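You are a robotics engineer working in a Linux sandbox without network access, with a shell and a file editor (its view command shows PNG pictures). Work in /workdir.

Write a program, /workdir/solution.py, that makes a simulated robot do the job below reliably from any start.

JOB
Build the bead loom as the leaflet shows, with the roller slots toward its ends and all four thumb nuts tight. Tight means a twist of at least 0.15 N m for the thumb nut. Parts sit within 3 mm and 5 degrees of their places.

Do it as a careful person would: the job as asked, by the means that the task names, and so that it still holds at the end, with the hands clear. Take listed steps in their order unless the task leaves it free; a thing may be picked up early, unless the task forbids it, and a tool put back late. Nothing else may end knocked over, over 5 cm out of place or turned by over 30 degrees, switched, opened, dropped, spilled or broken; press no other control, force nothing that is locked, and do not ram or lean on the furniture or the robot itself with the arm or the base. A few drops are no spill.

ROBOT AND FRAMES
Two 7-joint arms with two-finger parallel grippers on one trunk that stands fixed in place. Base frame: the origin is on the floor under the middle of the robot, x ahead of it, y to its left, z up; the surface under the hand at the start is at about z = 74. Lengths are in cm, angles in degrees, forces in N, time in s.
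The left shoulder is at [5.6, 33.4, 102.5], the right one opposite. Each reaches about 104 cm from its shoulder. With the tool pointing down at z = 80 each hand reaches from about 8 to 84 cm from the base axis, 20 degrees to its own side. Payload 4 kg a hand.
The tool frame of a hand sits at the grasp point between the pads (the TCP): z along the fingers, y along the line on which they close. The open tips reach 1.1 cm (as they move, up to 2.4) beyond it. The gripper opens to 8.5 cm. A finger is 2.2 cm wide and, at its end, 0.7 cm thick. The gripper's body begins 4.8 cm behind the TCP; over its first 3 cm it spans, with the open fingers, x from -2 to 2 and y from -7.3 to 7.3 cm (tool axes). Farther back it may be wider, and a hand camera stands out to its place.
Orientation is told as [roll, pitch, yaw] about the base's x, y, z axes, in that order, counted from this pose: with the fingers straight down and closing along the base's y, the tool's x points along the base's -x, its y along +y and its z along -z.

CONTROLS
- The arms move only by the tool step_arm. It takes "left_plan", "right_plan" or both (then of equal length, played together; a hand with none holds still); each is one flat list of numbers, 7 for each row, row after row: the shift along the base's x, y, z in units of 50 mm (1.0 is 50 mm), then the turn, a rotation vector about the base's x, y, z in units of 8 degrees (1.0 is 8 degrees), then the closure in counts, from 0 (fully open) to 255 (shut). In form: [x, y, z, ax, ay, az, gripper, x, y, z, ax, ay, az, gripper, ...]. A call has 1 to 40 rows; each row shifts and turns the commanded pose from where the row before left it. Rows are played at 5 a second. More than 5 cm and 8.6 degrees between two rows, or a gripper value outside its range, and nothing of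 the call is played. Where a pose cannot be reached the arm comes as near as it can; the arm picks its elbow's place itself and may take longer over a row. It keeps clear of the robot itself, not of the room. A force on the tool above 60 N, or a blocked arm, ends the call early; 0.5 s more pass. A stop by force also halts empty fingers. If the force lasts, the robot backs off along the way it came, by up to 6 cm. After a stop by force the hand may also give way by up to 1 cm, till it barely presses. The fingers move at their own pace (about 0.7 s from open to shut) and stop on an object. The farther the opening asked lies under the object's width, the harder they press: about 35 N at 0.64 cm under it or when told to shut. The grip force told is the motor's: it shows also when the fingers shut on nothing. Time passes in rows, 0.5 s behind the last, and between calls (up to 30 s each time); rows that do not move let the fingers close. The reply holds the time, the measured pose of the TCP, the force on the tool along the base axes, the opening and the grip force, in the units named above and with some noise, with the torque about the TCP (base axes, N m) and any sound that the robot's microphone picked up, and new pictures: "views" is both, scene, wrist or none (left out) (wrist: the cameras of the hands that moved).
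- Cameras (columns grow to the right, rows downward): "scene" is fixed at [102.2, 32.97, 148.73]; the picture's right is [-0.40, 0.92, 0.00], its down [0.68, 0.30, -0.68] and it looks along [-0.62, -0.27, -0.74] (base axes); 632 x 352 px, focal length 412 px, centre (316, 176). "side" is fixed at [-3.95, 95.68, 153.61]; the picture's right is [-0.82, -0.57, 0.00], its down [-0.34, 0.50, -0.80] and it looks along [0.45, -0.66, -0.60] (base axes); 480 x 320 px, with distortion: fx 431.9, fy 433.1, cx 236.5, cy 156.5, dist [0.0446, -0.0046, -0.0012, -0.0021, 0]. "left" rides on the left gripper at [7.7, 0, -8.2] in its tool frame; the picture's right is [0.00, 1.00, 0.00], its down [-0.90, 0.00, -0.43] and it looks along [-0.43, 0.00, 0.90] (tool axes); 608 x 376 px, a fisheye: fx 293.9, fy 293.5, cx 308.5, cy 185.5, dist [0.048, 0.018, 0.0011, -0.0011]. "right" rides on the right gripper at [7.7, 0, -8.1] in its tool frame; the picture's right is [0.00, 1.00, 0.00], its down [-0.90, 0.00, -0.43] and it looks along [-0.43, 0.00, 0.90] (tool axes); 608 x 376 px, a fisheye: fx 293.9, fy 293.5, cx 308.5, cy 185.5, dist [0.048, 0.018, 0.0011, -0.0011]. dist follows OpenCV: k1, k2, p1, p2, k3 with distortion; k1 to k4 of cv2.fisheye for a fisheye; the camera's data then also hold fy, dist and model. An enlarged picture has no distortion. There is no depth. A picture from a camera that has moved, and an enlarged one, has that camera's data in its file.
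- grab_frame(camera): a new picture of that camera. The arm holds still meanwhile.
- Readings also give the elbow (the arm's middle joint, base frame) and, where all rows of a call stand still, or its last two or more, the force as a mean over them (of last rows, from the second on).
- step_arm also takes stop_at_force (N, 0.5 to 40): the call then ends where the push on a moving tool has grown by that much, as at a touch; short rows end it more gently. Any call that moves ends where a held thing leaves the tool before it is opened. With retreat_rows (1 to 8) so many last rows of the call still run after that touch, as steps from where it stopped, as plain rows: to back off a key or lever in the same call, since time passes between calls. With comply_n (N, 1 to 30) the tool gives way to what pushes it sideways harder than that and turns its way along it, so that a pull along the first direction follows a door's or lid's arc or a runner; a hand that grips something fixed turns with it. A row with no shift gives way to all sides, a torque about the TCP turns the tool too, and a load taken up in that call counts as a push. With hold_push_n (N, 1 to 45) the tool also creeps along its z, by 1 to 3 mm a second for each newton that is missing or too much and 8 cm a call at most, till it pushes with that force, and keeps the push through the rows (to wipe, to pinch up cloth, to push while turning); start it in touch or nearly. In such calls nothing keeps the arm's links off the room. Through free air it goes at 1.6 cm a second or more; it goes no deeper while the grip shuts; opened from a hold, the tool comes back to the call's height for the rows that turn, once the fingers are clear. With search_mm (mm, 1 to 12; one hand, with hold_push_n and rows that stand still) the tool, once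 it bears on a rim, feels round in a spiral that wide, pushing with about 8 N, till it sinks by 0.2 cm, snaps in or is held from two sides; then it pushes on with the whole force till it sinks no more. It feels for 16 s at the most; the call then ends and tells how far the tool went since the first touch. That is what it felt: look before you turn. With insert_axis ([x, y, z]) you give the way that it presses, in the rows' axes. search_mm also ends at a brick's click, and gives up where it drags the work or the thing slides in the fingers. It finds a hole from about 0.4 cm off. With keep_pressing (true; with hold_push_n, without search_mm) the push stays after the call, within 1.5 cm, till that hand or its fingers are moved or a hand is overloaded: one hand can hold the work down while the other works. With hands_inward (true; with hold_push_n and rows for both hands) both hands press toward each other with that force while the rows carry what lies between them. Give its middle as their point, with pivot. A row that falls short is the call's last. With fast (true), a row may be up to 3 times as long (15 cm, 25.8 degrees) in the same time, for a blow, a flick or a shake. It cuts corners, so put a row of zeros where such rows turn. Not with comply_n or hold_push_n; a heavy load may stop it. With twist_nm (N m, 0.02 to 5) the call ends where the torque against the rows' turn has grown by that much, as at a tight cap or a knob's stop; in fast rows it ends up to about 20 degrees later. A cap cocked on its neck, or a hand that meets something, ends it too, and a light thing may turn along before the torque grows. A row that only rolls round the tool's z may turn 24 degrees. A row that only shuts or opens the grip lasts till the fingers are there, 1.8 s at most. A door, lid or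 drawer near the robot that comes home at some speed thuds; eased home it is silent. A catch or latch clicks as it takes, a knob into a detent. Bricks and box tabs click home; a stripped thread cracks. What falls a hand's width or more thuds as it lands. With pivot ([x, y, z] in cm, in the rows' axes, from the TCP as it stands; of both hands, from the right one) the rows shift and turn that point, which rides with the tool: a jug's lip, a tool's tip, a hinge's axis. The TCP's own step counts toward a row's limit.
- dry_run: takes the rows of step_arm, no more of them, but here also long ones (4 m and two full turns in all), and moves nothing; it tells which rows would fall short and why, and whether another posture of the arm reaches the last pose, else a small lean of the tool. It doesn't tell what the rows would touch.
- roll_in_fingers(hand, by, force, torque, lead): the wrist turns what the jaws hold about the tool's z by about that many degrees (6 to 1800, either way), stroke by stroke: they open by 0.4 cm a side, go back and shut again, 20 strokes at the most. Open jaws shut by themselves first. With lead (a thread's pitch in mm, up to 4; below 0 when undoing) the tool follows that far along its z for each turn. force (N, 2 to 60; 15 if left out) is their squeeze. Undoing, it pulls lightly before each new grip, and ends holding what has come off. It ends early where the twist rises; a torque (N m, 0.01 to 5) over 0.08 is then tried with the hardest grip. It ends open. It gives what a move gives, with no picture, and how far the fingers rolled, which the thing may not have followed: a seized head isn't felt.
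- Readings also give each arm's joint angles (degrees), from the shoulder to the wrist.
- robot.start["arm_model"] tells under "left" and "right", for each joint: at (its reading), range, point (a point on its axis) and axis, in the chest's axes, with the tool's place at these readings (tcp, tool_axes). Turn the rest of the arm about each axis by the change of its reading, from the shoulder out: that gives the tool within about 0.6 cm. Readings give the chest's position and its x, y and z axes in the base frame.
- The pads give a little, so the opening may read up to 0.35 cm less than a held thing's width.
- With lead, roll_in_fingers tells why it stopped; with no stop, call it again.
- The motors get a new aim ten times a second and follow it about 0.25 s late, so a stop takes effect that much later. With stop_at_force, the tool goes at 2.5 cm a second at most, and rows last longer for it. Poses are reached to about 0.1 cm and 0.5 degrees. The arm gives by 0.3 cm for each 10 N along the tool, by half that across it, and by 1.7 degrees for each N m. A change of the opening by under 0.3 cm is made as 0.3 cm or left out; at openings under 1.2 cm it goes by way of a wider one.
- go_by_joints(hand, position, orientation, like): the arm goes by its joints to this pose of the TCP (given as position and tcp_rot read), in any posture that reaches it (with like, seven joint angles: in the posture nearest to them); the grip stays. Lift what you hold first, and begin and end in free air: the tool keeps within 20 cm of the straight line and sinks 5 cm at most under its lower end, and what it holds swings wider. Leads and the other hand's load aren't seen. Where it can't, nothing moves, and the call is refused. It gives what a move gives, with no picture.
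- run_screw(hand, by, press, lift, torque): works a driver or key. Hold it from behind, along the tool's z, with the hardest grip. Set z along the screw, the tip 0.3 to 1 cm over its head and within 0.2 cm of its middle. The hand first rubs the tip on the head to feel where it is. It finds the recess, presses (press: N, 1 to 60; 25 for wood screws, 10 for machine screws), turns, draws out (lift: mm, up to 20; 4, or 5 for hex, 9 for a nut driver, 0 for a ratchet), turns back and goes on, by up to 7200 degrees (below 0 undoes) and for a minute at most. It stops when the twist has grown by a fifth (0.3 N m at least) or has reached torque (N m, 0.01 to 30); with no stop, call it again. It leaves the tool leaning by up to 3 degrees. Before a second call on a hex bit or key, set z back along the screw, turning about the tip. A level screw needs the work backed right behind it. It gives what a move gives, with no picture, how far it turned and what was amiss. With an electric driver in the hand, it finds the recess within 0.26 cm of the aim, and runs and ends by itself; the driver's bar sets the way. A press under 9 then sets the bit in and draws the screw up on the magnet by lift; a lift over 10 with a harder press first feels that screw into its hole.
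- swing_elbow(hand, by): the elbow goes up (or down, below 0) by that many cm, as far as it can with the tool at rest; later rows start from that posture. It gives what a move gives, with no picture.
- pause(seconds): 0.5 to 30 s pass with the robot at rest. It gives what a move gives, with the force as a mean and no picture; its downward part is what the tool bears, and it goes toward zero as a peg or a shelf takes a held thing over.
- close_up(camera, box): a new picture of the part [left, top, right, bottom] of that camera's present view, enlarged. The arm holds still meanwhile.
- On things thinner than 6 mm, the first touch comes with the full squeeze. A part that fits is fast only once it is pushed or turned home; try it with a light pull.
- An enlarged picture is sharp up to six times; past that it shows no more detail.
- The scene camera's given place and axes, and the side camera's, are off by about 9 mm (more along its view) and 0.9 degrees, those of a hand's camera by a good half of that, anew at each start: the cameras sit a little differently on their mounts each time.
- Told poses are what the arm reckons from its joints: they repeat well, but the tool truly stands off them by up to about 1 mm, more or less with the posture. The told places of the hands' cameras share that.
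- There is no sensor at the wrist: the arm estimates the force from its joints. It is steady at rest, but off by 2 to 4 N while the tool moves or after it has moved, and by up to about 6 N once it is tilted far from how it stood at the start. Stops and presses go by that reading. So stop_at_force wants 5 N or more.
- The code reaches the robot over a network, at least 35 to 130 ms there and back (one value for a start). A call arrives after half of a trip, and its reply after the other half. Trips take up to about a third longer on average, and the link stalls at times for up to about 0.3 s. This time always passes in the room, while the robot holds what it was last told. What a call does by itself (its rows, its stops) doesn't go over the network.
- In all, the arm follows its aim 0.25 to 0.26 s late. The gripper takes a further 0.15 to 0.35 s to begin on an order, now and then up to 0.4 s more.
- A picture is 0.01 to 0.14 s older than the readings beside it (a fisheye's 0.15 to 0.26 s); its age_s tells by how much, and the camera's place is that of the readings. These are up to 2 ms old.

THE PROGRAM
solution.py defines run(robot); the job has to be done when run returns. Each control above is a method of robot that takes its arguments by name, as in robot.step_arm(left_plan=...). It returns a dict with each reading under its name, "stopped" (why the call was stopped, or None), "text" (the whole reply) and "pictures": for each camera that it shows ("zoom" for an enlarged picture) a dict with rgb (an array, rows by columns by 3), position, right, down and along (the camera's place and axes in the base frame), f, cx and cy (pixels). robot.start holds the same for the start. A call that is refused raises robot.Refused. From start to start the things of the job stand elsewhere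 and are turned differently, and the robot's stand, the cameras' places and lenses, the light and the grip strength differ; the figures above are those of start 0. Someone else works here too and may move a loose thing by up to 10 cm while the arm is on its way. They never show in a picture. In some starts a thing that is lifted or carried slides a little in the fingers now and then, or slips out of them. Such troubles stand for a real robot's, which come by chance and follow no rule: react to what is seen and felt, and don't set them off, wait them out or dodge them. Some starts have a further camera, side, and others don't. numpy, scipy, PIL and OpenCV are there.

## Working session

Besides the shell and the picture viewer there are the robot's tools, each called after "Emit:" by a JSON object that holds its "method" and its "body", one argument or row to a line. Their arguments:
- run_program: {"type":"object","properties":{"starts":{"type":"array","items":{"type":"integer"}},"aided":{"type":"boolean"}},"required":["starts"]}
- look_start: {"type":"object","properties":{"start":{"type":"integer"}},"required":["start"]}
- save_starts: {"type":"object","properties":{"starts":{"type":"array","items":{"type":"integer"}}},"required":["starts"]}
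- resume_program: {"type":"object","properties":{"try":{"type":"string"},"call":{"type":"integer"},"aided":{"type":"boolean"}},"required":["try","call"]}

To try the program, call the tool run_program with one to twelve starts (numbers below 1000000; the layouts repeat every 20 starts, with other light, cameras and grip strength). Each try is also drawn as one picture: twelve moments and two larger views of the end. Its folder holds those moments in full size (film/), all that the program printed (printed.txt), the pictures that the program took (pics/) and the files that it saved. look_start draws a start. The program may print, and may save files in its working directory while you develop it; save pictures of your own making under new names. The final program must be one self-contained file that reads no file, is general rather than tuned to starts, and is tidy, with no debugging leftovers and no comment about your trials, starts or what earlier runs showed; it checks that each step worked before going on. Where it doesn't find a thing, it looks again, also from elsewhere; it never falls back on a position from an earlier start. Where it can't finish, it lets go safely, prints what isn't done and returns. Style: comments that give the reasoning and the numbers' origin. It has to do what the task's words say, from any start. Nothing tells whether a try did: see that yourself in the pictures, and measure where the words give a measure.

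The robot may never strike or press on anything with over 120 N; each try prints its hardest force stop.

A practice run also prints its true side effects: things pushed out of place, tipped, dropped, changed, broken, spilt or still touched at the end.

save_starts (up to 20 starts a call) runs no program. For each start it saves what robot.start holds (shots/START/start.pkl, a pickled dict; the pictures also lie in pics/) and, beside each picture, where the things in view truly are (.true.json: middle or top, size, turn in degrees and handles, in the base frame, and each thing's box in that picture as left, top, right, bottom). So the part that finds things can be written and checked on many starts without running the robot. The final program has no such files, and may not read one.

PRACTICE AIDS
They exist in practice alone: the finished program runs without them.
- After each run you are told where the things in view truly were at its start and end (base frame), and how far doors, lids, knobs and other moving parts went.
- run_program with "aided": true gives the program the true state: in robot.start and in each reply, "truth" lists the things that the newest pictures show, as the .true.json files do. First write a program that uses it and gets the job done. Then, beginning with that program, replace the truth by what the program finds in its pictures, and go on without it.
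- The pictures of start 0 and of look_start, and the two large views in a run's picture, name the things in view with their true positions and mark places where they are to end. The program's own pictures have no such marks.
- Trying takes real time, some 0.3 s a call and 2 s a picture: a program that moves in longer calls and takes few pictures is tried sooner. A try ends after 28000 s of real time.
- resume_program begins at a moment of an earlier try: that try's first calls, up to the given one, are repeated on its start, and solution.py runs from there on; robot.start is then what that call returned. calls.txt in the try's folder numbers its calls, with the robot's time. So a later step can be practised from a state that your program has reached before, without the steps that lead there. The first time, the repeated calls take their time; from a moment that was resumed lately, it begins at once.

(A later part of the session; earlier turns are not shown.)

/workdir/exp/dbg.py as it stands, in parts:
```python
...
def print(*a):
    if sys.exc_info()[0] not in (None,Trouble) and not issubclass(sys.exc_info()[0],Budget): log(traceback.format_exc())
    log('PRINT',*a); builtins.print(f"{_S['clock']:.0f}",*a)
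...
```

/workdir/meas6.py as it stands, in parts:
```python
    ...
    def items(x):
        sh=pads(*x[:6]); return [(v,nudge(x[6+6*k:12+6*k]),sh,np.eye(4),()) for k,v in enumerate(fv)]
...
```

View /workdir/runs/038_start106/film.png

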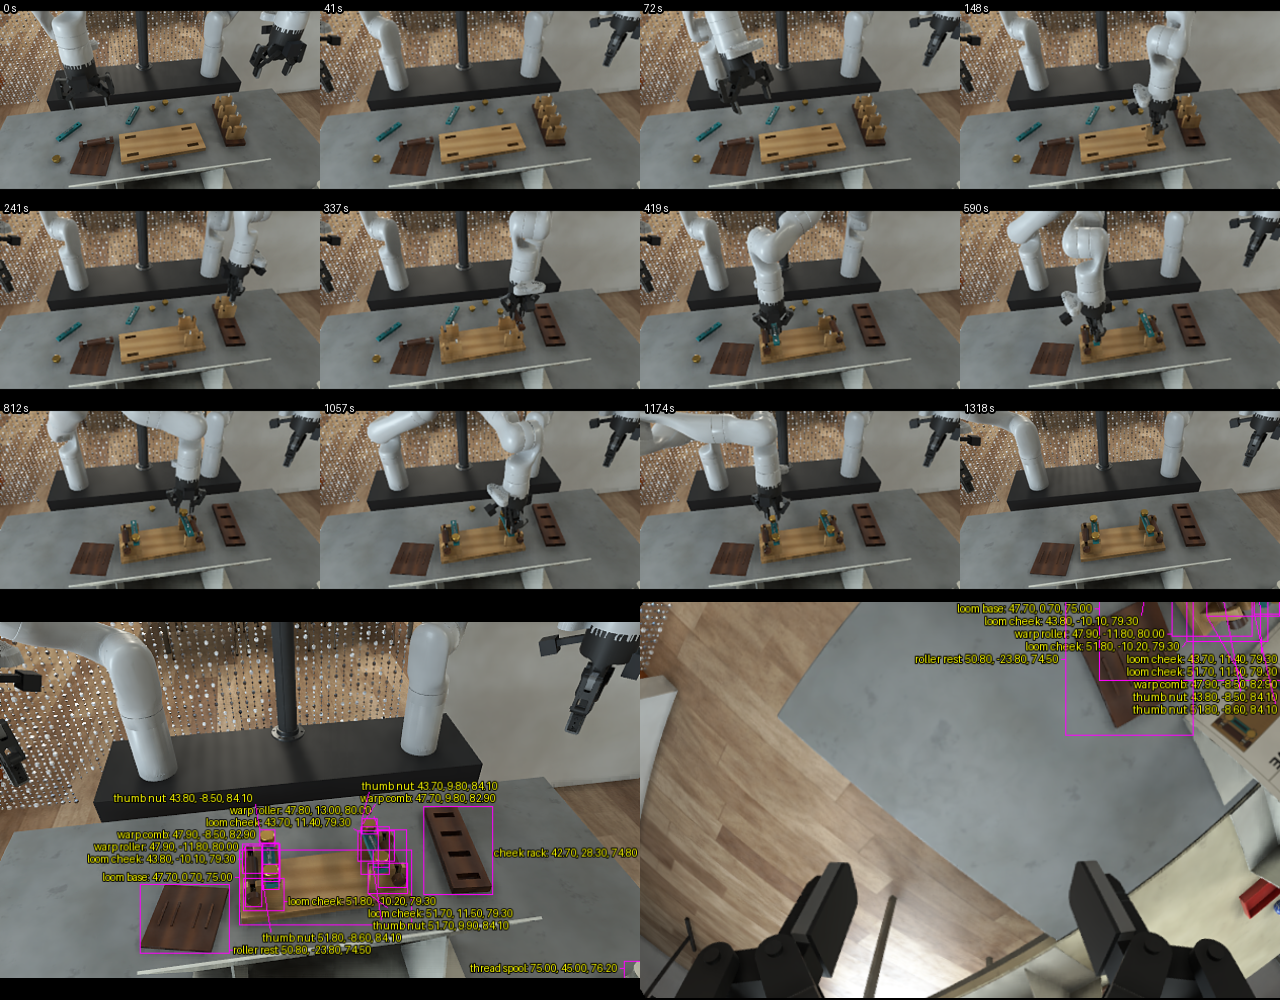

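Emit:
{"method": "run_program", "body": {
  "starts": [107,108,109,110,111,112,113]
}}

```text
start 107: the program ran to its end; ended at 1322 s after 679 calls; force stops 0; side effects: none; picture: runs/039_start107/film.png
truly, at the start (base frame, cm): loom base middle [50.4, -2.8, 75.0], turned -90.0 degrees; loom cheek middle [48.0, 30.2, 79.0], turned -100.0 degrees; loom cheek middle [53.6, 29.3, 79.0], turned -100.0 degrees; loom cheek middle [59.1, 28.3, 79.0], turned -100.0 degrees; loom cheek middle [64.6, 27.4, 79.0], turned -100.0 degrees; warp roller middle [56.9, -39.7, 75.2], turned -112.0 degrees; warp comb middle [60.6, -5.9, 74.9], turned 171.0 degrees; warp roller middle [39.7, -36.2, 75.2], turned -164.0 degrees; warp comb middle [35.5, -3.2, 74.9], turned -100.0 degrees; thumb nut middle [34.4, 17.0, 75.0], turned 144.0 degrees; thumb nut middle [33.0, 5.5, 75.0], turned 31.0 degrees; thumb nut middle [46.7, -25.6, 75.0], turned -95.0 degrees; thumb nut middle [37.4, -25.6, 75.0], turned 39.0 degrees; cheek rack middle [56.3, 28.8, 74.8], turned -100.0 degrees; roller rest middle [57.0, -26.5, 74.5], turned -90.0 degrees; leaflet middle [75.6, -6.7, 87.3], turned -91.0 degrees
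truly, at the end (base frame, cm): loom base middle [50.3, -2.8, 75.0], turned -90.0 degrees; loom cheek middle [54.2, -13.6, 79.3], turned -91.0 degrees; loom cheek middle [46.2, -13.6, 79.3], turned -91.0 degrees; loom cheek middle [46.3, 8.0, 79.3], turned 89.0 degrees; loom cheek middle [54.3, 8.0, 79.3], turned 89.0 degrees; warp roller middle [50.2, 9.5, 80.0], turned -91.0 degrees; warp comb middle [50.3, -12.0, 82.9], turned 90.0 degrees; warp roller middle [50.3, -15.2, 80.0], turned -91.0 degrees; warp comb middle [50.3, 6.4, 82.9], turned -89.0 degrees; thumb nut middle [54.3, -12.0, 84.1], turned 168.0 degrees; thumb nut middle [46.3, 6.4, 84.1], turned -131.0 degrees; thumb nut middle [54.3, 6.4, 84.1], turned -131.0 degrees; thumb nut middle [46.3, -12.0, 84.1], turned 106.0 degrees; cheek rack middle [56.3, 28.8, 74.8], turned -100.0 degrees; roller rest middle [57.0, -26.5, 74.5], turned -90.0 degrees
The loom is built and its four nuts are tight.

start 108: the program ran to its end; ended at 1287 s after 666 calls; force stops 0; side effects: none; picture: runs/039_start108/film.png
truly, at the start (base frame, cm): loom base middle [45.3, 6.9, 75.0], turned 86.0 degrees; loom cheek middle [38.6, 35.6, 79.0], turned -76.0 degrees; loom cheek middle [44.1, 37.0, 79.0], turned -76.0 degrees; loom cheek middle [49.5, 38.3, 79.0], turned -76.0 degrees; loom cheek middle [54.9, 39.7, 79.0], turned -76.0 degrees; warp roller middle [52.9, -13.3, 75.8], turned -89.0 degrees; warp comb middle [36.5, -11.3, 74.9], turned -91.0 degrees; warp roller middle [61.4, -26.7, 75.2], turned 105.0 degrees; warp comb middle [37.2, -22.4, 74.9], turned -11.0 degrees; thumb nut middle [27.1, 23.4, 75.0], turned -85.0 degrees; thumb nut middle [32.5, 11.3, 75.0], turned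 -1.0 degrees; thumb nut middle [32.1, 4.1, 75.0], turned 67.0 degrees; thumb nut middle [27.4, -16.0, 75.0], turned -4.0 degrees; cheek rack middle [46.8, 37.6, 74.8], turned -76.0 degrees; roller rest middle [53.0, -16.3, 74.5], turned -89.0 degrees; leaflet middle [71.6, 0.0, 87.3], turned -89.0 degrees
truly, at the end (base frame, cm): loom base middle [45.3, 6.9, 75.0], turned 86.0 degrees; loom cheek middle [40.4, -3.5, 79.3], turned -95.0 degrees; loom cheek middle [42.1, 17.9, 79.3], turned 86.0 degrees; loom cheek middle [48.4, -4.2, 79.3], turned -95.0 degrees; loom cheek middle [50.1, 17.4, 79.3], turned 85.0 degrees; warp roller middle [46.2, 19.2, 80.0], turned -95.0 degrees; warp comb middle [44.6, -2.3, 82.9], turned 86.0 degrees; warp roller middle [44.4, -5.4, 80.0], turned 85.0 degrees; warp comb middle [46.0, 16.1, 82.9], turned 86.0 degrees; thumb nut middle [42.0, 16.3, 84.1], turned 131.0 degrees; thumb nut middle [48.6, -2.6, 84.1], turned -169.0 degrees; thumb nut middle [49.9, 15.8, 84.1], turned 132.0 degrees; thumb nut middle [40.6, -1.9, 84.1], turned 40.0 degrees; cheek rack middle [46.8, 37.6, 74.8], turned -76.0 degrees; roller rest middle [53.0, -16.3, 74.5], turned -89.0 degrees; thread spool middle [75.0, 55.0, 76.2], turned 180.0 degrees
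The loom is built and its four nuts are tight.

start 109: the program ran to its end; ended at 1390 s after 739 calls; force stops 0; side effects: none; picture: runs/039_start109/film.png
truly, at the start (base frame, cm): loom base middle [44.0, 12.2, 75.0], turned 98.0 degrees; loom cheek middle [43.0, 39.0, 79.0], turned -100.0 degrees; loom cheek middle [48.5, 38.0, 79.0], turned -100.0 degrees; loom cheek middle [54.0, 36.9, 79.0], turned -100.0 degrees; loom cheek middle [59.5, 35.9, 79.0], turned -100.0 degrees; warp roller middle [36.1, -29.7, 75.2], turned 93.0 degrees; warp comb middle [56.5, -28.4, 74.9], turned -100.0 degrees; warp roller middle [37.0, -13.9, 75.2], turned -90.0 degrees; warp comb middle [31.2, -7.8, 74.9], turned -73.0 degrees; thumb nut middle [30.7, 35.3, 75.0], turned -41.0 degrees; thumb nut middle [29.1, 21.7, 75.0], turned 113.0 degrees; thumb nut middle [56.2, 8.8, 75.0], turned -113.0 degrees; thumb nut middle [30.1, 2.5, 75.0], turned 143.0 degrees; cheek rack middle [51.3, 37.4, 74.8], turned -100.0 degrees; roller rest middle [52.0, -16.5, 74.5], turned -90.0 degrees; thread spool middle [77.0, 49.0, 76.2], turned 180.0 degrees
truly, at the end (base frame, cm): loom base middle [43.3, 12.2, 75.0], turned 98.0 degrees; loom cheek middle [37.9, 22.3, 79.3], turned 98.0 degrees; loom cheek middle [48.9, 2.1, 79.3], turned -82.0 degrees; loom cheek middle [41.0, 1.0, 79.3], turned -82.0 degrees; loom cheek middle [45.6, 23.6, 79.3], turned 98.0 degrees; warp roller middle [45.2, 0.0, 80.0], turned 99.0 degrees; warp comb middle [44.7, 3.2, 82.9], turned 99.0 degrees; warp roller middle [41.5, 24.5, 80.0], turned 100.0 degrees; warp comb middle [42.0, 21.4, 82.9], turned 100.0 degrees; thumb nut middle [45.9, 22.0, 84.1], turned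 -76.0 degrees; thumb nut middle [38.1, 20.7, 84.1], turned 103.0 degrees; thumb nut middle [40.7, 2.6, 84.1], turned -51.0 degrees; thumb nut middle [48.6, 3.7, 84.1], turned -45.0 degrees; cheek rack middle [51.3, 37.4, 74.8], turned -100.0 degrees; roller rest middle [52.0, -16.5, 74.5], turned -90.0 degrees; thread spool middle [75.0, 55.0, 76.2], turned 180.0 degrees
Trouble: a thumb nut is not where it was seen.
The loom is built and its four nuts are tight.

start 110: the program ran to its end; ended at 1410 s after 772 calls; force stops 0; side effects: none; picture: runs/039_start110/film.png
truly, at the start (base frame, cm): loom base middle [39.3, 8.8, 75.0], turned -86.0 degrees; loom cheek middle [34.9, 34.2, 79.0], turned -81.0 degrees; loom cheek middle [40.4, 35.1, 79.0], turned -81.0 degrees; loom cheek middle [45.9, 35.9, 79.0], turned -81.0 degrees; loom cheek middle [51.5, 36.8, 79.0], turned -81.0 degrees; warp roller middle [38.5, -30.7, 75.2], turned -13.0 degrees; warp comb middle [32.9, -18.3, 74.9], turned -103.0 degrees; warp roller middle [50.8, -30.4, 75.2], turned 75.0 degrees; warp comb middle [23.3, -11.4, 74.9], turned 178.0 degrees; thumb nut middle [27.9, -6.1, 75.0], turned -126.0 degrees; thumb nut middle [51.2, -0.2, 75.0], turned 176.0 degrees; thumb nut middle [26.7, 26.1, 75.0], turned -92.0 degrees; thumb nut middle [28.5, 2.3, 75.0], turned -120.0 degrees; cheek rack middle [43.2, 35.5, 74.8], turned -81.0 degrees; thread spool middle [72.0, 49.0, 76.2], turned 180.0 degrees; leaflet middle [67.1, 12.8, 87.3], turned -91.0 degrees
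truly, at the end (base frame, cm): loom base middle [39.2, 8.8, 75.0], turned -87.0 degrees; loom cheek middle [35.9, -2.2, 79.3], turned -87.0 degrees; loom cheek middle [34.6, 19.3, 79.3], turned 93.0 degrees; loom cheek middle [43.8, -1.8, 79.3], turned -87.0 degrees; loom cheek middle [42.5, 19.8, 79.3], turned 93.0 degrees; warp roller middle [39.9, -3.6, 80.0], turned -87.0 degrees; warp comb middle [39.7, -0.4, 82.9], turned 94.0 degrees; warp roller middle [38.5, 21.1, 80.0], turned 94.0 degrees; warp comb middle [38.6, 18.0, 82.9], turned -85.0 degrees; thumb nut middle [35.8, -0.6, 84.1], turned 158.0 degrees; thumb nut middle [34.7, 17.7, 84.1], turned -22.0 degrees; thumb nut middle [43.7, -0.2, 84.1], turned 68.0 degrees; thumb nut middle [42.6, 18.2, 84.1], turned 6.0 degrees; cheek rack middle [43.2, 35.5, 74.8], turned -81.0 degrees; thread spool middle [70.0, 55.0, 76.2], turned 180.0 degrees; thread spool middle [72.0, 49.0, 76.2], turned 180.0 degrees
The loom is built and its four nuts are tight.

start 111: the program ran to its end; ended at 1318 s after 689 calls; force stops 0; side effects: none; picture: runs/039_start111/film.png
truly, at the start (base frame, cm): loom base middle [58.3, -1.0, 75.0], turned 92.0 degrees; loom cheek middle [52.8, 20.5, 79.0], turned -87.0 degrees; loom cheek middle [58.4, 20.8, 79.0], turned -87.0 degrees; loom cheek middle [64.0, 21.0, 79.0], turned -87.0 degrees; loom cheek middle [69.6, 21.3, 79.0], turned -87.0 degrees; warp roller middle [54.6, -20.9, 75.2], turned 78.0 degrees; warp comb middle [39.4, -45.1, 74.9], turned 92.0 degrees; warp roller middle [39.9, -28.3, 75.2], turned 73.0 degrees; warp comb middle [43.2, -37.6, 74.9], turned 88.0 degrees; thumb nut middle [44.2, -10.9, 75.0], turned 50.0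 degrees; thumb nut middle [37.6, 0.5, 75.0], turned 87.0 degrees; thumb nut middle [39.0, -20.8, 75.0], turned 133.0 degrees; thumb nut middle [43.2, 7.8, 75.0], turned -121.0 degrees; roller rest middle [57.0, -31.5, 74.5], turned -90.0 degrees; cheek rack middle [61.2, 20.9, 74.8], turned -87.0 degrees; leaflet middle [77.6, -6.6, 87.3], turned -90.0 degrees
truly, at the end (base frame, cm): loom base middle [58.1, -1.0, 75.0], turned 91.0 degrees; loom cheek middle [62.2, -11.7, 79.3], turned -90.0 degrees; loom cheek middle [53.9, 9.8, 79.3], turned 90.0 degrees; loom cheek middle [54.2, -11.8, 79.3], turned -90.0 degrees; loom cheek middle [62.0, 9.9, 79.3], turned 90.0 degrees; warp roller middle [58.4, -13.3, 80.0], turned 91.0 degrees; warp comb middle [58.3, -10.3, 82.9], turned 91.0 degrees; warp roller middle [57.8, 11.4, 80.0], turned -90.0 degrees; warp comb middle [58.0, 8.4, 82.9], turned -89.0 degrees; thumb nut middle [53.9, 8.2, 84.1], turned 98.0 degrees; thumb nut middle [54.2, -10.2, 84.1], turned 98.0 degrees; thumb nut middle [62.0, 8.3, 84.1], turned -172.0 degrees; thumb nut middle [62.2, -10.1, 84.1], turned 9.0 degrees; roller rest middle [57.0, -31.5, 74.5], turned -90.0 degrees; cheek rack middle [61.2, 20.9, 74.8], turned -87.0 degrees
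Trouble: a thumb nut is not where it was seen.
The loom is built and its four nuts are tight.

start 112: the program ran to its end; ended at 1274 s after 683 calls; force stops 0; side effects: none; picture: runs/039_start112/film.png
truly, at the start (base frame, cm): loom base middle [46.0, -5.8, 75.0], turned -91.0 degrees; loom cheek middle [43.7, 21.7, 79.0], turned -79.0 degrees; loom cheek middle [49.2, 22.7, 79.0], turned -79.0 degrees; loom cheek middle [54.7, 23.8, 79.0], turned -79.0 degrees; loom cheek middle [60.2, 24.8, 79.0], turned -79.0 degrees; warp roller middle [49.8, -27.4, 75.8], turned -80.0 degrees; warp comb middle [33.8, -25.7, 74.9], turned -180.0 degrees; warp roller middle [34.9, -36.4, 75.2], turned 94.0 degrees; warp comb middle [48.9, -45.6, 74.9], turned 75.0 degrees; thumb nut middle [34.4, 18.9, 75.0], turned 139.0 degrees; thumb nut middle [30.5, -11.2, 75.0], turned 156.0 degrees; thumb nut middle [36.1, 1.8, 75.0], turned -83.0 degrees; thumb nut middle [55.6, 5.9, 75.0], turned -95.0 degrees; cheek rack middle [52.0, 23.2, 74.8], turned -79.0 degrees; leaflet middle [71.6, -14.8, 87.3], turned -93.0 degrees; roller rest middle [50.4, -30.4, 74.5], turned -80.0 degrees
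truly, at the end (base frame, cm): loom base middle [45.9, -5.8, 75.0], turned -91.0 degrees; loom cheek middle [49.7, -16.7, 79.3], turned -91.0 degrees; loom cheek middle [41.7, -16.5, 79.3], turned -92.0 degrees; loom cheek middle [42.1, 5.1, 79.3], turned 88.0 degrees; loom cheek middle [50.1, 5.0, 79.3], turned 88.0 degrees; warp roller middle [45.7, -18.1, 80.0], turned -92.0 degrees; warp comb middle [46.0, 3.4, 82.9], turned -89.0 degrees; warp roller middle [46.1, 6.6, 80.0], turned 90.0 degrees; warp comb middle [45.7, -15.0, 82.9], turned -91.0 degrees; thumb nut middle [42.1, 3.5, 84.1], turned -144.0 degrees; thumb nut middle [41.7, -14.9, 84.1], turned 154.0 degrees; thumb nut middle [50.0, 3.4, 84.1], turned 34.0 degrees; thumb nut middle [49.7, -15.1, 84.1], turned 65.0 degrees; roller rest middle [50.4, -30.3, 74.5], turned -80.0 degrees; cheek rack middle [52.0, 23.2, 74.8], turned -79.0 degrees; thread spool middle [75.0, 40.0, 76.2], turned 180.0 degrees
The loom is built and its four nuts are tight.

start 113: the program ran to its end; ended at 1911 s after 864 calls; force stops 0; side effects: none; picture: runs/039_start113/film.png
truly, at the start (base frame, cm): loom base middle [54.7, -4.0, 75.0], turned -86.0 degrees; loom cheek middle [51.4, 18.5, 79.0], turned -84.0 degrees; loom cheek middle [56.9, 19.1, 79.0], turned -84.0 degrees; loom cheek middle [62.5, 19.7, 79.0], turned -84.0 degrees; loom cheek middle [68.1, 20.2, 79.0], turned -84.0 degrees; warp roller middle [67.2, -33.6, 75.8], turned -165.0 degrees; warp comb middle [67.5, -9.4, 74.9], turned 18.0 degrees; warp roller middle [44.4, -39.5, 75.2], turned 59.0 degrees; warp comb middle [48.2, -25.4, 74.9], turned 60.0 degrees; thumb nut middle [60.5, 28.0, 75.0], turned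 -44.0 degrees; thumb nut middle [41.4, -7.2, 75.0], turned -176.0 degrees; thumb nut middle [67.2, 4.2, 75.0], turned 58.0 degrees; thumb nut middle [37.5, 1.1, 75.0], turned -129.0 degrees; cheek rack middle [59.7, 19.4, 74.8], turned -84.0 degrees; roller rest middle [61.5, -32.9, 74.5], turned -91.0 degrees; leaflet middle [82.9, -6.0, 87.3], turned -90.0 degrees
truly, at the end (base frame, cm): loom base middle [54.7, -4.0, 75.0], turned -86.0 degrees; loom cheek middle [57.9, 7.0, 79.3], turned 93.0 degrees; loom cheek middle [49.9, 6.4, 79.3], turned 94.0 degrees; loom cheek middle [59.4, -14.5, 79.3], turned -86.0 degrees; loom cheek middle [51.5, -15.1, 79.3], turned -87.0 degrees; warp roller middle [55.7, -16.3, 80.0], turned 94.0 degrees; warp comb middle [55.4, -13.3, 82.9], turned -86.0 degrees; warp roller middle [53.7, 8.2, 80.0], turned -86.0 degrees; warp comb middle [54.0, 5.1, 82.9], turned 95.0 degrees; thumb nut middle [50.0, 4.8, 84.1], turned -12.0 degrees; thumb nut middle [59.3, -12.9, 84.1], turned -103.0 degrees; thumb nut middle [51.4, -13.5, 84.1], turned -72.0 degrees; thumb nut middle [57.9, 5.4, 84.1], turned -74.0 degrees; roller rest middle [61.5, -32.9, 74.5], turned -91.0 degrees; cheek rack middle [59.7, 19.4, 74.8], turned -84.0 degrees
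Trouble: the cheek has shifted too far in the fingers.
Trouble: a cheek slipped out of the fingers.
Trouble: what looked like a cheek is none.
Trouble: the right hand fell short.
Trouble: a thumb nut slipped out of the fingers.
Trouble: a thumb nut slipped out of the fingers.
Trouble: the right hand fell short.
Trouble: a thumb nut lies too near to something for the grip that was meant.
The loom is built and its four nuts are tight.
```

Emit:
{"method": "run_program", "body": {
  "starts": [114,115,116,117,118,119]
}}

```text
start 114: the program ran to its end; ended at 1332 s after 714 calls; force stops 0; side effects: none; picture: runs/040_start114/film.png
truly, at the start (base frame, cm): loom base middle [50.3, -3.2, 75.0], turned 91.0 degrees; loom cheek middle [47.4, 21.5, 79.0], turned -62.0 degrees; loom cheek middle [52.4, 24.1, 79.0], turned -62.0 degrees; loom cheek middle [57.4, 26.7, 79.0], turned -62.0 degrees; loom cheek middle [62.3, 29.4, 79.0], turned -62.0 degrees; warp roller middle [61.4, -7.4, 75.2], turned 179.0 degrees; warp comb middle [42.1, -22.4, 74.9], turned -91.0 degrees; warp roller middle [40.9, -43.7, 75.2], turned 20.0 degrees; warp comb middle [41.6, -31.7, 74.9], turned -108.0 degrees; thumb nut middle [34.3, 22.9, 75.0], turned -104.0 degrees; thumb nut middle [32.4, -26.3, 75.0], turned 33.0 degrees; thumb nut middle [35.8, -11.7, 75.0], turned 96.0 degrees; thumb nut middle [63.9, 3.9, 75.0], turned 179.0 degrees; roller rest middle [57.0, -26.5, 74.5], turned -90.0 degrees; cheek rack middle [54.9, 25.4, 74.8], turned -62.0 degrees; leaflet middle [77.9, -1.0, 87.3], turned -90.0 degrees
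truly, at the end (base frame, cm): loom base middle [50.3, -3.2, 75.0], turned 90.0 degrees; loom cheek middle [54.3, 7.6, 79.3], turned 89.0 degrees; loom cheek middle [46.3, 7.6, 79.3], turned 90.0 degrees; loom cheek middle [46.3, -14.0, 79.3], turned -91.0 degrees; loom cheek middle [54.3, -14.0, 79.3], turned -91.0 degrees; warp roller middle [50.4, -15.7, 80.0], turned 90.0 degrees; warp comb middle [50.3, 6.0, 82.9], turned 91.0 degrees; warp roller middle [50.3, 9.1, 80.0], turned -90.0 degrees; warp comb middle [50.4, -12.5, 82.9], turned 90.0 degrees; thumb nut middle [54.3, -12.4, 84.1], turned -51.0 degrees; thumb nut middle [54.3, 6.0, 84.1], turned 127.0 degrees; thumb nut middle [46.4, -12.4, 84.1], turned 68.0 degrees; thumb nut middle [46.3, 6.0, 84.1], turned -112.0 degrees; cheek rack middle [54.9, 25.4, 74.8], turned -62.0 degrees; roller rest middle [57.0, -26.5, 74.5], turned -90.0 degrees
The loom is built and its four nuts are tight.

start 115: the program ran to its end; ended at 1231 s after 667 calls; force stops 0; side effects: none; picture: runs/040_start115/film.png
truly, at the start (base frame, cm): loom base middle [56.4, 5.7, 75.0], turned 76.0 degrees; loom cheek middle [46.1, 31.8, 79.0], turned -73.0 degrees; loom cheek middle [51.4, 33.4, 79.0], turned -73.0 degrees; loom cheek middle [56.8, 35.1, 79.0], turned -73.0 degrees; loom cheek middle [62.2, 36.7, 79.0], turned -73.0 degrees; warp roller middle [45.4, -35.7, 75.2], turned -43.0 degrees; warp comb middle [36.2, -4.1, 74.9], turned 168.0 degrees; warp roller middle [47.6, -25.3, 75.5], turned -68.0 degrees; warp comb middle [41.8, -14.2, 74.9], turned -86.0 degrees; thumb nut middle [35.4, 11.4, 75.0], turned -102.0 degrees; thumb nut middle [41.9, -4.6, 75.0], turned 41.0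 degrees; thumb nut middle [42.8, 10.3, 75.0], turned -133.0 degrees; thumb nut middle [41.6, -18.7, 75.0], turned -11.0 degrees; roller rest middle [59.1, -21.4, 74.5], turned -86.0 degrees; cheek rack middle [54.1, 34.3, 74.8], turned -73.0 degrees; leaflet middle [77.9, 4.0, 87.3], turned -90.0 degrees
truly, at the end (base frame, cm): loom base middle [56.4, 5.7, 75.0], turned 75.0 degrees; loom cheek middle [57.5, -5.7, 79.3], turned -105.0 degrees; loom cheek middle [55.2, 17.2, 79.3], turned 75.0 degrees; loom cheek middle [49.8, -3.7, 79.3], turned -105.0 degrees; loom cheek middle [63.0, 15.2, 79.3], turned 74.0 degrees; warp roller middle [53.3, -6.2, 80.0], turned -105.0 degrees; warp comb middle [58.8, 14.6, 82.9], turned -104.0 degrees; warp roller middle [59.5, 17.7, 80.0], turned 76.0 degrees; warp comb middle [54.1, -3.2, 82.9], turned -103.0 degrees; thumb nut middle [50.2, -2.2, 84.1], turned -122.0 degrees; thumb nut middle [62.5, 13.6, 84.1], turned -122.0 degrees; thumb nut middle [57.9, -4.2, 84.1], turned -154.0 degrees; thumb nut middle [54.8, 15.6, 84.1], turned 57.0 degrees; cheek rack middle [54.1, 34.3, 74.8], turned -73.0 degrees; roller rest middle [59.1, -21.4, 74.5], turned -85.0 degrees
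The loom is built and its four nuts are tight.

start 116: the program ran to its end; ended at 1407 s after 738 calls; force stops 0; side effects: none; picture: runs/040_start116/film.png
truly, at the start (base frame, cm): loom base middle [45.3, -1.5, 75.0], turned -90.0 degrees; loom cheek middle [35.3, 26.7, 79.0], turned -87.0 degrees; loom cheek middle [40.9, 27.0, 79.0], turned -87.0 degrees; loom cheek middle [46.4, 27.3, 79.0], turned -87.0 degrees; loom cheek middle [52.0, 27.6, 79.0], turned -87.0 degrees; warp roller middle [59.0, -19.5, 75.7], turned -6.0 degrees; warp comb middle [28.6, -18.4, 74.9], turned 134.0 degrees; warp roller middle [37.7, -40.2, 75.2], turned 151.0 degrees; warp comb middle [42.0, -25.3, 74.9], turned -177.0 degrees; thumb nut middle [27.8, -0.4, 75.0], turned -21.0 degrees; thumb nut middle [60.2, 1.1, 75.0], turned 177.0 degrees; thumb nut middle [47.3, 17.4, 75.0], turned -77.0 degrees; thumb nut middle [29.2, 5.8, 75.0], turned 178.0 degrees; roller rest middle [54.4, -26.8, 74.5], turned -83.0 degrees; cheek rack middle [43.7, 27.2, 74.8], turned -87.0 degrees; leaflet middle [72.9, -1.0, 87.3], turned -90.0 degrees
truly, at the end (base frame, cm): loom base middle [44.8, -1.2, 75.0], turned -94.0 degrees; loom cheek middle [49.6, 9.2, 79.3], turned 85.0 degrees; loom cheek middle [40.1, -11.7, 79.3], turned -95.0 degrees; loom cheek middle [41.7, 9.9, 79.3], turned 85.0 degrees; loom cheek middle [48.0, -12.3, 79.3], turned -95.0 degrees; warp roller middle [44.0, -13.6, 80.0], turned -94.0 degrees; warp comb middle [45.6, 7.9, 82.9], turned -94.0 degrees; warp roller middle [45.7, 11.1, 80.0], turned -94.0 degrees; warp comb middle [44.3, -10.5, 82.9], turned 85.0 degrees; thumb nut middle [41.6, 8.3, 84.1], turned 25.0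 degrees; thumb nut middle [40.2, -10.1, 84.1], turned 145.0 degrees; thumb nut middle [49.5, 7.6, 84.1], turned -60.0 degrees; thumb nut middle [48.2, -10.7, 84.1], turned -97.0 degrees; cheek rack middle [43.7, 27.2, 74.8], turned -87.0 degrees; roller rest middle [54.4, -26.8, 74.5], turned -83.0 degrees; thread spool middle [75.0, 45.0, 76.2], turned 180.0 degrees
Trouble: a thumb nut is not where it was seen.
The loom is built and its four nuts are tight.

start 117: the program ran to its end; ended at 1412 s after 768 calls; force stops 0; side effects: none; picture: runs/040_start117/film.png
truly, at the start (base frame, cm): loom base middle [46.4, -4.8, 75.0], turned -92.0 degrees; loom cheek middle [39.7, 16.3, 79.0], turned -78.0 degrees; loom cheek middle [45.2, 17.5, 79.0], turned -78.0 degrees; loom cheek middle [50.6, 18.6, 79.0], turned -78.0 degrees; loom cheek middle [56.1, 19.8, 79.0], turned -78.0 degrees; warp roller middle [56.2, -10.1, 75.2], turned 178.0 degrees; warp comb middle [36.7, -11.8, 74.9], turned 178.0 degrees; warp roller middle [29.8, -30.1, 75.2], turned -179.0 degrees; warp comb middle [38.7, -41.5, 74.9], turned -164.0 degrees; thumb nut middle [35.7, 28.7, 75.0], turned -178.0 degrees; thumb nut middle [26.4, -19.2, 75.0], turned 38.0 degrees; thumb nut middle [41.5, -23.3, 75.0], turned -107.0 degrees; thumb nut middle [31.9, -8.9, 75.0], turned -25.0 degrees; leaflet middle [71.3, -8.0, 87.3], turned -91.0 degrees; roller rest middle [52.0, -31.5, 74.5], turned -90.0 degrees; cheek rack middle [47.9, 18.1, 74.8], turned -78.0 degrees
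truly, at the end (base frame, cm): loom base middle [46.3, -4.7, 75.0], turned -92.0 degrees; loom cheek middle [50.8, 5.9, 79.3], turned 86.0 degrees; loom cheek middle [49.9, -15.7, 79.3], turned -94.0 degrees; loom cheek middle [41.9, -15.4, 79.3], turned -92.0 degrees; loom cheek middle [42.8, 6.2, 79.3], turned 87.0 degrees; warp roller middle [45.9, -17.1, 80.0], turned 88.0 degrees; warp comb middle [45.9, -14.0, 82.9], turned -91.0 degrees; warp roller middle [46.9, 7.5, 80.0], turned -92.0 degrees; warp comb middle [46.6, 4.4, 82.9], turned -91.0 degrees; thumb nut middle [50.7, 4.3, 84.1], turned -121.0 degrees; thumb nut middle [42.7, 4.6, 84.1], turned 61.0 degrees; thumb nut middle [50.0, -14.1, 84.1], turned 176.0 degrees; thumb nut middle [42.0, -13.8, 84.1], turned -118.0 degrees; roller rest middle [52.0, -31.5, 74.5], turned -90.0 degrees; cheek rack middle [47.9, 18.1, 74.8], turned -78.0 degrees; thread spool middle [75.0, 40.0, 76.2], turned 180.0 degrees
Trouble: a thumb nut lies too near to something for the grip that was meant.
The loom is built and its four nuts are tight.

start 118: the program ran to its end; ended at 1330 s after 728 calls; force stops 0; side effects: none; picture: runs/040_start118/film.png
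truly, at the start (base frame, cm): loom base middle [51.5, -1.0, 75.0], turned -90.0 degrees; loom cheek middle [48.1, 26.0, 79.0], turned -68.0 degrees; loom cheek middle [53.3, 28.0, 79.0], turned -68.0 degrees; loom cheek middle [58.5, 30.1, 79.0], turned -68.0 degrees; loom cheek middle [63.7, 32.2, 79.0], turned -68.0 degrees; warp roller middle [63.5, 6.4, 75.2], turned 179.0 degrees; warp comb middle [62.2, -9.7, 74.9], turned 169.0 degrees; warp roller middle [42.7, -25.7, 75.5], turned 90.0 degrees; warp comb middle [41.0, -38.2, 74.9], turned -6.0 degrees; thumb nut middle [40.1, -19.0, 75.0], turned -58.0 degrees; thumb nut middle [35.1, 22.5, 75.0], turned -79.0 degrees; thumb nut middle [36.7, 11.6, 75.0], turned 9.0 degrees; thumb nut middle [38.5, 1.7, 75.0], turned -138.0 degrees; cheek rack middle [55.9, 29.1, 74.8], turned -68.0 degrees; roller rest middle [53.4, -28.8, 74.5], turned -98.0 degrees; leaflet middle [77.9, -1.0, 87.3], turned -90.0 degrees
truly, at the end (base frame, cm): loom base middle [51.5, -1.0, 75.0], turned -90.0 degrees; loom cheek middle [55.5, 9.8, 79.3], turned 89.0 degrees; loom cheek middle [47.5, 9.8, 79.3], turned 89.0 degrees; loom cheek middle [55.4, -11.8, 79.3], turned -90.0 degrees; loom cheek middle [47.5, -11.8, 79.3], turned -91.0 degrees; warp roller middle [51.6, 11.4, 80.0], turned -89.0 degrees; warp comb middle [51.5, -10.3, 82.9], turned -90.0 degrees; warp roller middle [51.6, -13.3, 80.0], turned 90.0 degrees; warp comb middle [51.5, 8.2, 82.9], turned -88.0 degrees; thumb nut middle [47.5, -10.2, 84.1], turned -109.0 degrees; thumb nut middle [47.5, 8.2, 84.1], turned -19.0 degrees; thumb nut middle [55.5, -10.2, 84.1], turned -18.0 degrees; thumb nut middle [55.5, 8.2, 84.1], turned 10.0 degrees; roller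 rest middle [53.4, -28.8, 74.5], turned -98.0 degrees; cheek rack middle [55.9, 29.1, 74.8], turned -68.0 degrees
Trouble: a comb is not where it was seen.
The loom is built and its four nuts are tight.

start 119: the program ran to its end; ended at 1380 s after 728 calls; force stops 0; side effects: none; picture: runs/040_start119/film.png
truly, at the start (base frame, cm): loom base middle [45.9, -7.4, 75.0], turned 83.0 degrees; loom cheek middle [36.4, 26.0, 79.0], turned -108.0 degrees; loom cheek middle [41.7, 24.3, 79.0], turned -108.0 degrees; loom cheek middle [47.0, 22.5, 79.0], turned -108.0 degrees; loom cheek middle [52.3, 20.8, 79.0], turned -108.0 degrees; warp roller middle [32.3, -46.6, 75.2], turned -123.0 degrees; warp comb middle [31.5, -28.2, 74.9], turned -109.0 degrees; warp roller middle [62.5, -37.5, 75.8], turned -140.0 degrees; warp comb middle [44.6, -32.2, 74.9], turned -137.0 degrees; thumb nut middle [41.8, 11.7, 75.0], turned 14.0 degrees; thumb nut middle [28.4, 12.3, 75.0], turned -46.0 degrees; thumb nut middle [28.4, -34.6, 75.0], turned -146.0 degrees; thumb nut middle [30.0, -20.4, 75.0], turned -140.0 degrees; leaflet middle [68.2, 2.0, 87.3], turned -87.0 degrees; cheek rack middle [44.4, 23.4, 74.8], turned -108.0 degrees; roller rest middle [57.7, -34.0, 74.5], turned -93.0 degrees
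truly, at the end (base frame, cm): loom base middle [45.8, -7.4, 75.0], turned 82.0 degrees; loom cheek middle [48.3, -18.6, 79.3], turned -98.0 degrees; loom cheek middle [43.3, 3.8, 79.3], turned 82.0 degrees; loom cheek middle [40.4, -17.5, 79.3], turned -98.0 degrees; loom cheek middle [51.2, 2.8, 79.3], turned 81.0 degrees; warp roller middle [44.3, -19.6, 80.0], turned -98.0 degrees; warp comb middle [44.6, -16.5, 82.9], turned -97.0 degrees; warp roller middle [47.5, 4.8, 80.0], turned -98.0 degrees; warp comb middle [47.1, 1.8, 82.9], turned -96.0 degrees; thumb nut middle [43.1, 2.2, 84.1], turned 66.0 degrees; thumb nut middle [48.5, -17.0, 84.1], turned -141.0 degrees; thumb nut middle [51.0, 1.2, 84.1], turned 67.0 degrees; thumb nut middle [40.7, -15.9, 84.1], turned 160.0 degrees; roller rest middle [57.6, -34.0, 74.5], turned -93.0 degrees; cheek rack middle [44.4, 23.4, 74.8], turned -108.0 degrees; thread spool middle [75.0, 40.0, 76.2], turned 180.0 degrees
Trouble: a roller slipped out of the fingers.
The loom is built and its four nuts are tight.
```

```bash
cd /workdir && cat > tmp/check.py <<'E'
import numpy as np
# start | base | cheeks | rollers | combs | nuts (x y yaw; nuts x y), copied from the tries' true end poses
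D='''100|59.1 7.7 89|62.9 -3.1 -90 55.0 -3.1 -91 55.2 18.5 89 63.2 18.5 88|59.1 20.1 90 59.1 -4.7 90|59.0 -1.6 -90 59.1 16.9 91|55.1 16.9 63.1 16.9 62.9 -1.5 55.0 -1.5
101|61.9 1.3 -101|67.9 11.2 78 60.0 12.7 79 63.8 -10.1 -101 56.0 -8.5 -102|59.7 -10.8 -102 64.2 13.4 -101|63.7 10.3 -100 60.3 -7.7 78|64.1 -8.5 59.7 11.1 67.6 9.6 56.3 -6.9
102|51.2 9.0 -91|55.1 -1.9 -92 47.1 -1.7 -91 47.5 19.8 88 55.4 19.8 88|51.4 21.4 89 51.1 -3.4 -91|51.2 -0.3 -91 51.4 18.3 -90|47.4 18.2 55.3 18.2 55.1 -0.3 47.1 -0.1
103|46.4 4.0 -90|50.4 14.8 89 42.4 14.8 89 42.4 -6.8 -90 50.3 -6.8 -91|46.4 -8.5 -90 46.4 16.3 90|46.4 -5.3 -89 46.3 13.2 -88|42.4 -5.2 42.4 13.2 50.4 -5.2 50.3 13.2
104|61.5 -1.0 -90|65.4 -11.8 -91 57.5 9.8 89 65.5 9.7 89 57.4 -11.8 -90|61.5 -13.5 90 61.4 11.4 -90|61.4 8.2 90 61.4 -10.3 -90|65.5 8.1 57.4 -10.2 57.5 8.2 65.5 -10.2
105|59.0 -0.7 -113|58.4 -12.2 -114 66.9 7.6 66 51.1 -9.1 -114 59.6 10.7 67|54.2 -12.1 -113 63.8 10.7 -112|62.6 7.8 68 55.4 -9.2 68|59.1 -10.7 51.7 -7.6 66.3 6.2 59.0 9.3
106|47.7 0.7 -90|43.8 -10.1 -90 51.8 -10.2 -91 43.7 11.4 90 51.7 11.5 89|47.8 13.0 91 47.9 -11.8 -90|47.9 -8.5 90 47.7 9.8 92|43.8 -8.5 51.7 9.9 51.8 -8.6 43.7 9.8
107|50.3 -2.8 -90|54.2 -13.6 -91 46.2 -13.6 -91 46.3 8.0 89 54.3 8.0 89|50.2 9.5 -91 50.3 -15.2 -91|50.3 -12.0 90 50.3 6.4 -89|54.3 -12.0 46.3 6.4 54.3 6.4 46.3 -12.0
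108|45.3 6.9 86|40.4 -3.5 -95 42.1 17.9 86 48.4 -4.2 -95 50.1 17.4 85|46.2 19.2 -95 44.4 -5.4 85|44.6 -2.3 86 46.0 16.1 86|42.0 16.3 48.6 -2.6 49.9 15.8 40.6 -1.9
109|43.3 12.2 98|37.9 22.3 98 48.9 2.1 -82 41.0 1.0 -82 45.6 23.6 98|45.2 0.0 99 41.5 24.5 100|44.7 3.2 99 42.0 21.4 100|45.9 22.0 38.1 20.7 40.7 2.6 48.6 3.7
110|39.2 8.8 -87|35.9 -2.2 -87 34.6 19.3 93 43.8 -1.8 -87 42.5 19.8 93|39.9 -3.6 -87 38.5 21.1 94|39.7 -0.4 94 38.6 18.0 -85|35.8 -0.6 34.7 17.7 43.7 -0.2 42.6 18.2
111|58.1 -1.0 91|62.2 -11.7 -90 53.9 9.8 90 54.2 -11.8 -90 62.0 9.9 90|58.4 -13.3 91 57.8 11.4 -90|58.3 -10.3 91 58.0 8.4 -89|53.9 8.2 54.2 -10.2 62.0 8.3 62.2 -10.1
112|45.9 -5.8 -91|49.7 -16.7 -91 41.7 -16.5 -92 42.1 5.1 88 50.1 5.0 88|45.7 -18.1 -92 46.1 6.6 90|46.0 3.4 -89 45.7 -15.0 -91|42.1 3.5 41.7 -14.9 50.0 3.4 49.7 -15.1
113|54.7 -4.0 -86|57.9 7.0 93 49.9 6.4 94 59.4 -14.5 -86 51.5 -15.1 -87|55.7 -16.3 94 53.7 8.2 -86|55.4 -13.3 -86 54.0 5.1 95|50.0 4.8 59.3 -12.9 51.4 -13.5 57.9 5.4
114|50.3 -3.2 90|54.3 7.6 89 46.3 7.6 90 46.3 -14.0 -91 54.3 -14.0 -91|50.4 -15.7 90 50.3 9.1 -90|50.3 6.0 91 50.4 -12.5 90|54.3 -12.4 54.3 6.0 46.4 -12.4 46.3 6.0
115|56.4 5.7 75|57.5 -5.7 -105 55.2 17.2 75 49.8 -3.7 -105 63.0 15.2 74|53.3 -6.2 -105 59.5 17.7 76|58.8 14.6 -104 54.1 -3.2 -103|50.2 -2.2 62.5 13.6 57.9 -4.2 54.8 15.6
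116|44.8 -1.2 -94|49.6 9.2 85 40.1 -11.7 -95 41.7 9.9 85 48.0 -12.3 -95|44.0 -13.6 -94 45.7 11.1 -94|45.6 7.9 -94 44.3 -10.5 85|41.6 8.3 40.2 -10.1 49.5 7.6 48.2 -10.7
117|46.3 -4.7 -92|50.8 5.9 86 49.9 -15.7 -94 41.9 -15.4 -92 42.8 6.2 87|45.9 -17.1 88 46.9 7.5 -92|45.9 -14.0 -91 46.6 4.4 -91|50.7 4.3 42.7 4.6 50.0 -14.1 42.0 -13.8
118|51.5 -1.0 -90|55.5 9.8 89 47.5 9.8 89 55.4 -11.8 -90 47.5 -11.8 -91|51.6 11.4 -89 51.6 -13.3 90|51.5 -10.3 -90 51.5 8.2 -88|47.5 -10.2 47.5 8.2 55.5 -10.2 55.5 8.2
119|45.8 -7.4 82|48.3 -18.6 -98 43.3 3.8 82 40.4 -17.5 -98 51.2 2.8 81|44.3 -19.6 -98 47.5 4.8 -98|44.6 -16.5 -97 47.1 1.8 -96|43.1 2.2 48.5 -17.0 51.0 1.2 40.7 -15.9'''
w=lambda a,p=360:(a+p/2)%p-p/2
for l in D.split('\n'):
    s,b,*G=l.split('|'); bx,by,ba=map(float,b.split()); c,n=np.cos(np.radians(ba)),np.sin(np.radians(ba)); off=[];ang=[]
    for g,(X,Y),k in zip(G,((10.8,4),(12.4,0),(9.2,0),(9.2,4)),'CRKN'):
        P=np.array(g.split(),float).reshape(-1,2 if k=='N' else 3); L=(P[:,:2]-[bx,by])@[[c,-n],[n,c]]
        assert len({(u>0,Y>0 and v>0) for u,v in L})==len(L)
        off+=list(np.hypot(abs(L[:,0])-X,abs(L[:,1])-Y))
        if k=='C': ang+=list(abs(w(P[:,2]-ba-180*(L[:,0]<0))))
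        elif k!='N': ang+=list(abs(w(P[:,2]-ba,180)))
    print(s,f'{10*max(off):.1f} mm {max(ang):.0f} deg',end='; ')
E
python3 tmp/check.py; echo; cmp solution.py old/solution_038.py && cmp solution.py runs/040_start119/solution.py && echo same; ls runs/040_start119/pics | tail -6
```

```text
100 2.2 mm 2 deg; 101 1.8 mm 1 deg; 102 1.9 mm 1 deg; 103 1.0 mm 2 deg; 104 1.4 mm 1 deg; 105 1.2 mm 1 deg; 106 2.2 mm 2 deg; 107 1.4 mm 1 deg; 108 1.8 mm 1 deg; 109 2.2 mm 2 deg; 110 1.3 mm 2 deg; 111 2.1 mm 1 deg; 112 1.0 mm 2 deg; 113 2.2 mm 1 deg; 114 1.4 mm 1 deg; 115 1.5 mm 2 deg; 116 1.9 mm 1 deg; 117 2.5 mm 2 deg; 118 1.4 mm 2 deg; 119 2.4 mm 2 deg; 
same
776_zoom.json
776_zoom.png
780_zoom.json
780_zoom.png
783_zoom.json
783_zoom.png
```

View /workdir/runs/039_start113/film.png

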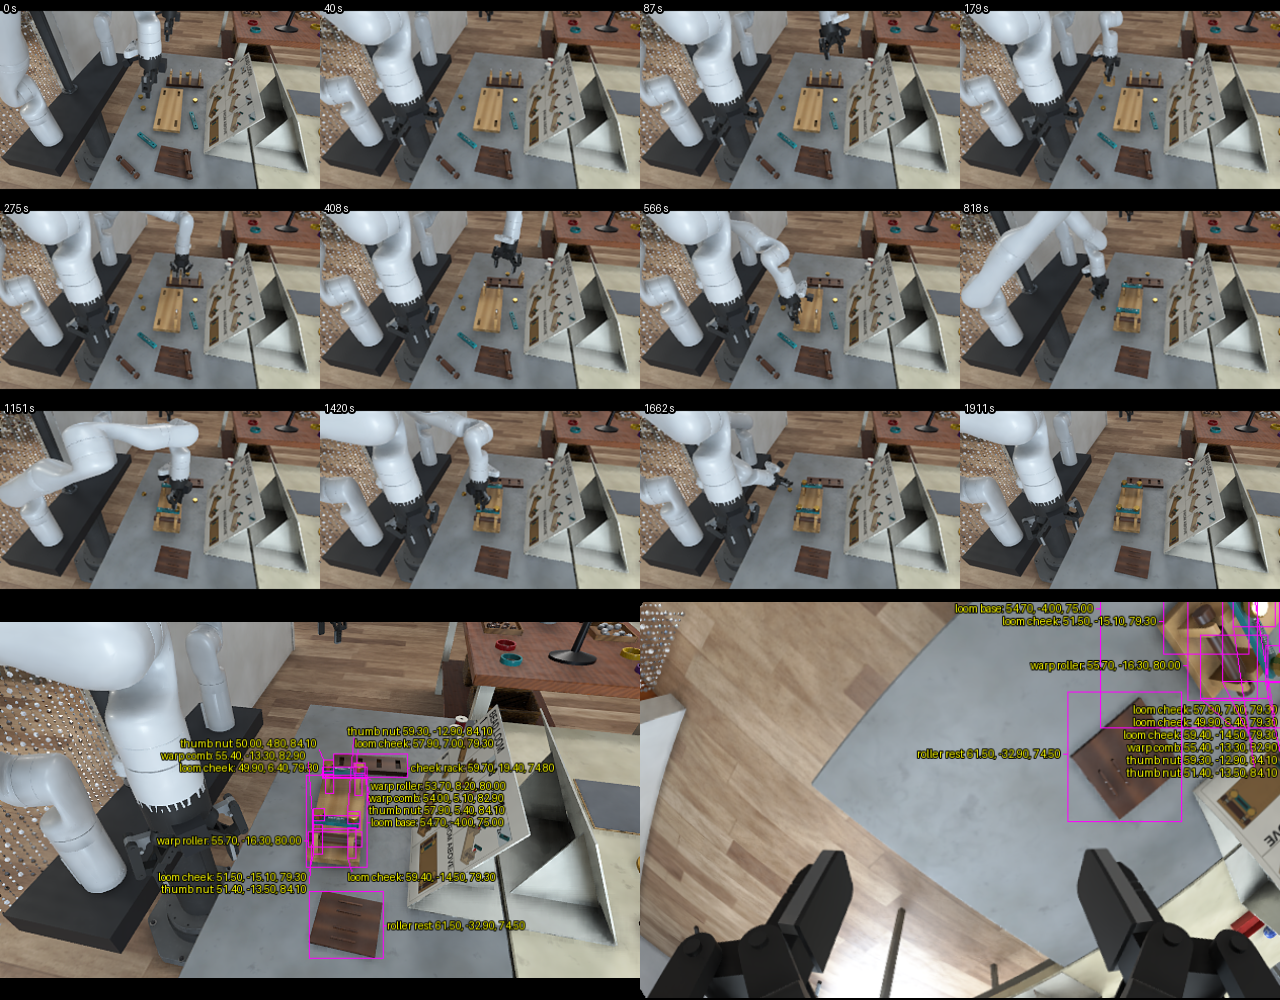

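```bash
cd /workdir && cat >> tmp/check.py <<'E'
print('\n'); R={k:[] for k in 'CRKN'}
for l in D.split('\n'):
    s,b,*G=l.split('|'); bx,by,ba=map(float,b.split())
    def local(g,k,a):
        c,n=np.cos(np.radians(a)),np.sin(np.radians(a)); P=np.array(g.split(),float).reshape(-1,2 if k=='N' else 3); return (P[:,:2]-[bx,by])@[[c,-n],[n,c]]
    a=min(ba+np.linspace(-.5,.5,21),key=lambda a:((abs(local(G[0],'C',a))-[10.8,4])**2).sum())
    for g,t,k in zip(G,((10.8,4),(12.4,0),(9.2,0),(9.2,4)),'CRKN'): R[k]+=list(abs(local(g,k,a))-t)
for k,v in R.items(): v=10*np.array(v); print(k,'mean',v.mean(0).round(2),'max',abs(v).max(0).round(1),'worst',np.hypot(*v.T).max().round(1))
E
python3 tmp/check.py | tail -4; cat runs/03[89]_start1*/printed.txt runs/040*/printed.txt | sort | uniq -c | sort -rn; grep -l slipped runs/03[89]_start1*/printed.txt runs/040*/printed.txt
```

```text
C mean [-0.02 -0.13] max [1.3 1.5] worst 1.5
R mean [-0.37  0.81] max [1.9 1.6] worst 2.1
K mean [0.29 0.61] max [2. 2.] worst 2.3
N mean [-0.06 -0.14] max [1.2 1.3] worst 1.4
     20 The loom is built and its four nuts are tight.
      3 Trouble: the right hand fell short.
      3 Trouble: a thumb nut is not where it was seen.
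      2 Trouble: a thumb nut slipped out of the fingers.
      2 Trouble: a thumb nut lies too near to something for the grip that was meant.
      2 Trouble: a roller is not where it was seen.
      2 Trouble: a comb lies too near to something for the grip that was meant.
      1 Trouble: what looked like a cheek is none.
      1 Trouble: the cheek has shifted too far in the fingers.
      1 Trouble: a roller slipped out of the fingers.
      1 Trouble: a comb slipped out of the fingers.
      1 Trouble: a comb is not where it was seen.
      1 Trouble: a cheek slipped out of the fingers.
runs/038_start106/printed.txt
runs/039_start113/printed.txt
runs/040_start119/printed.txt
```

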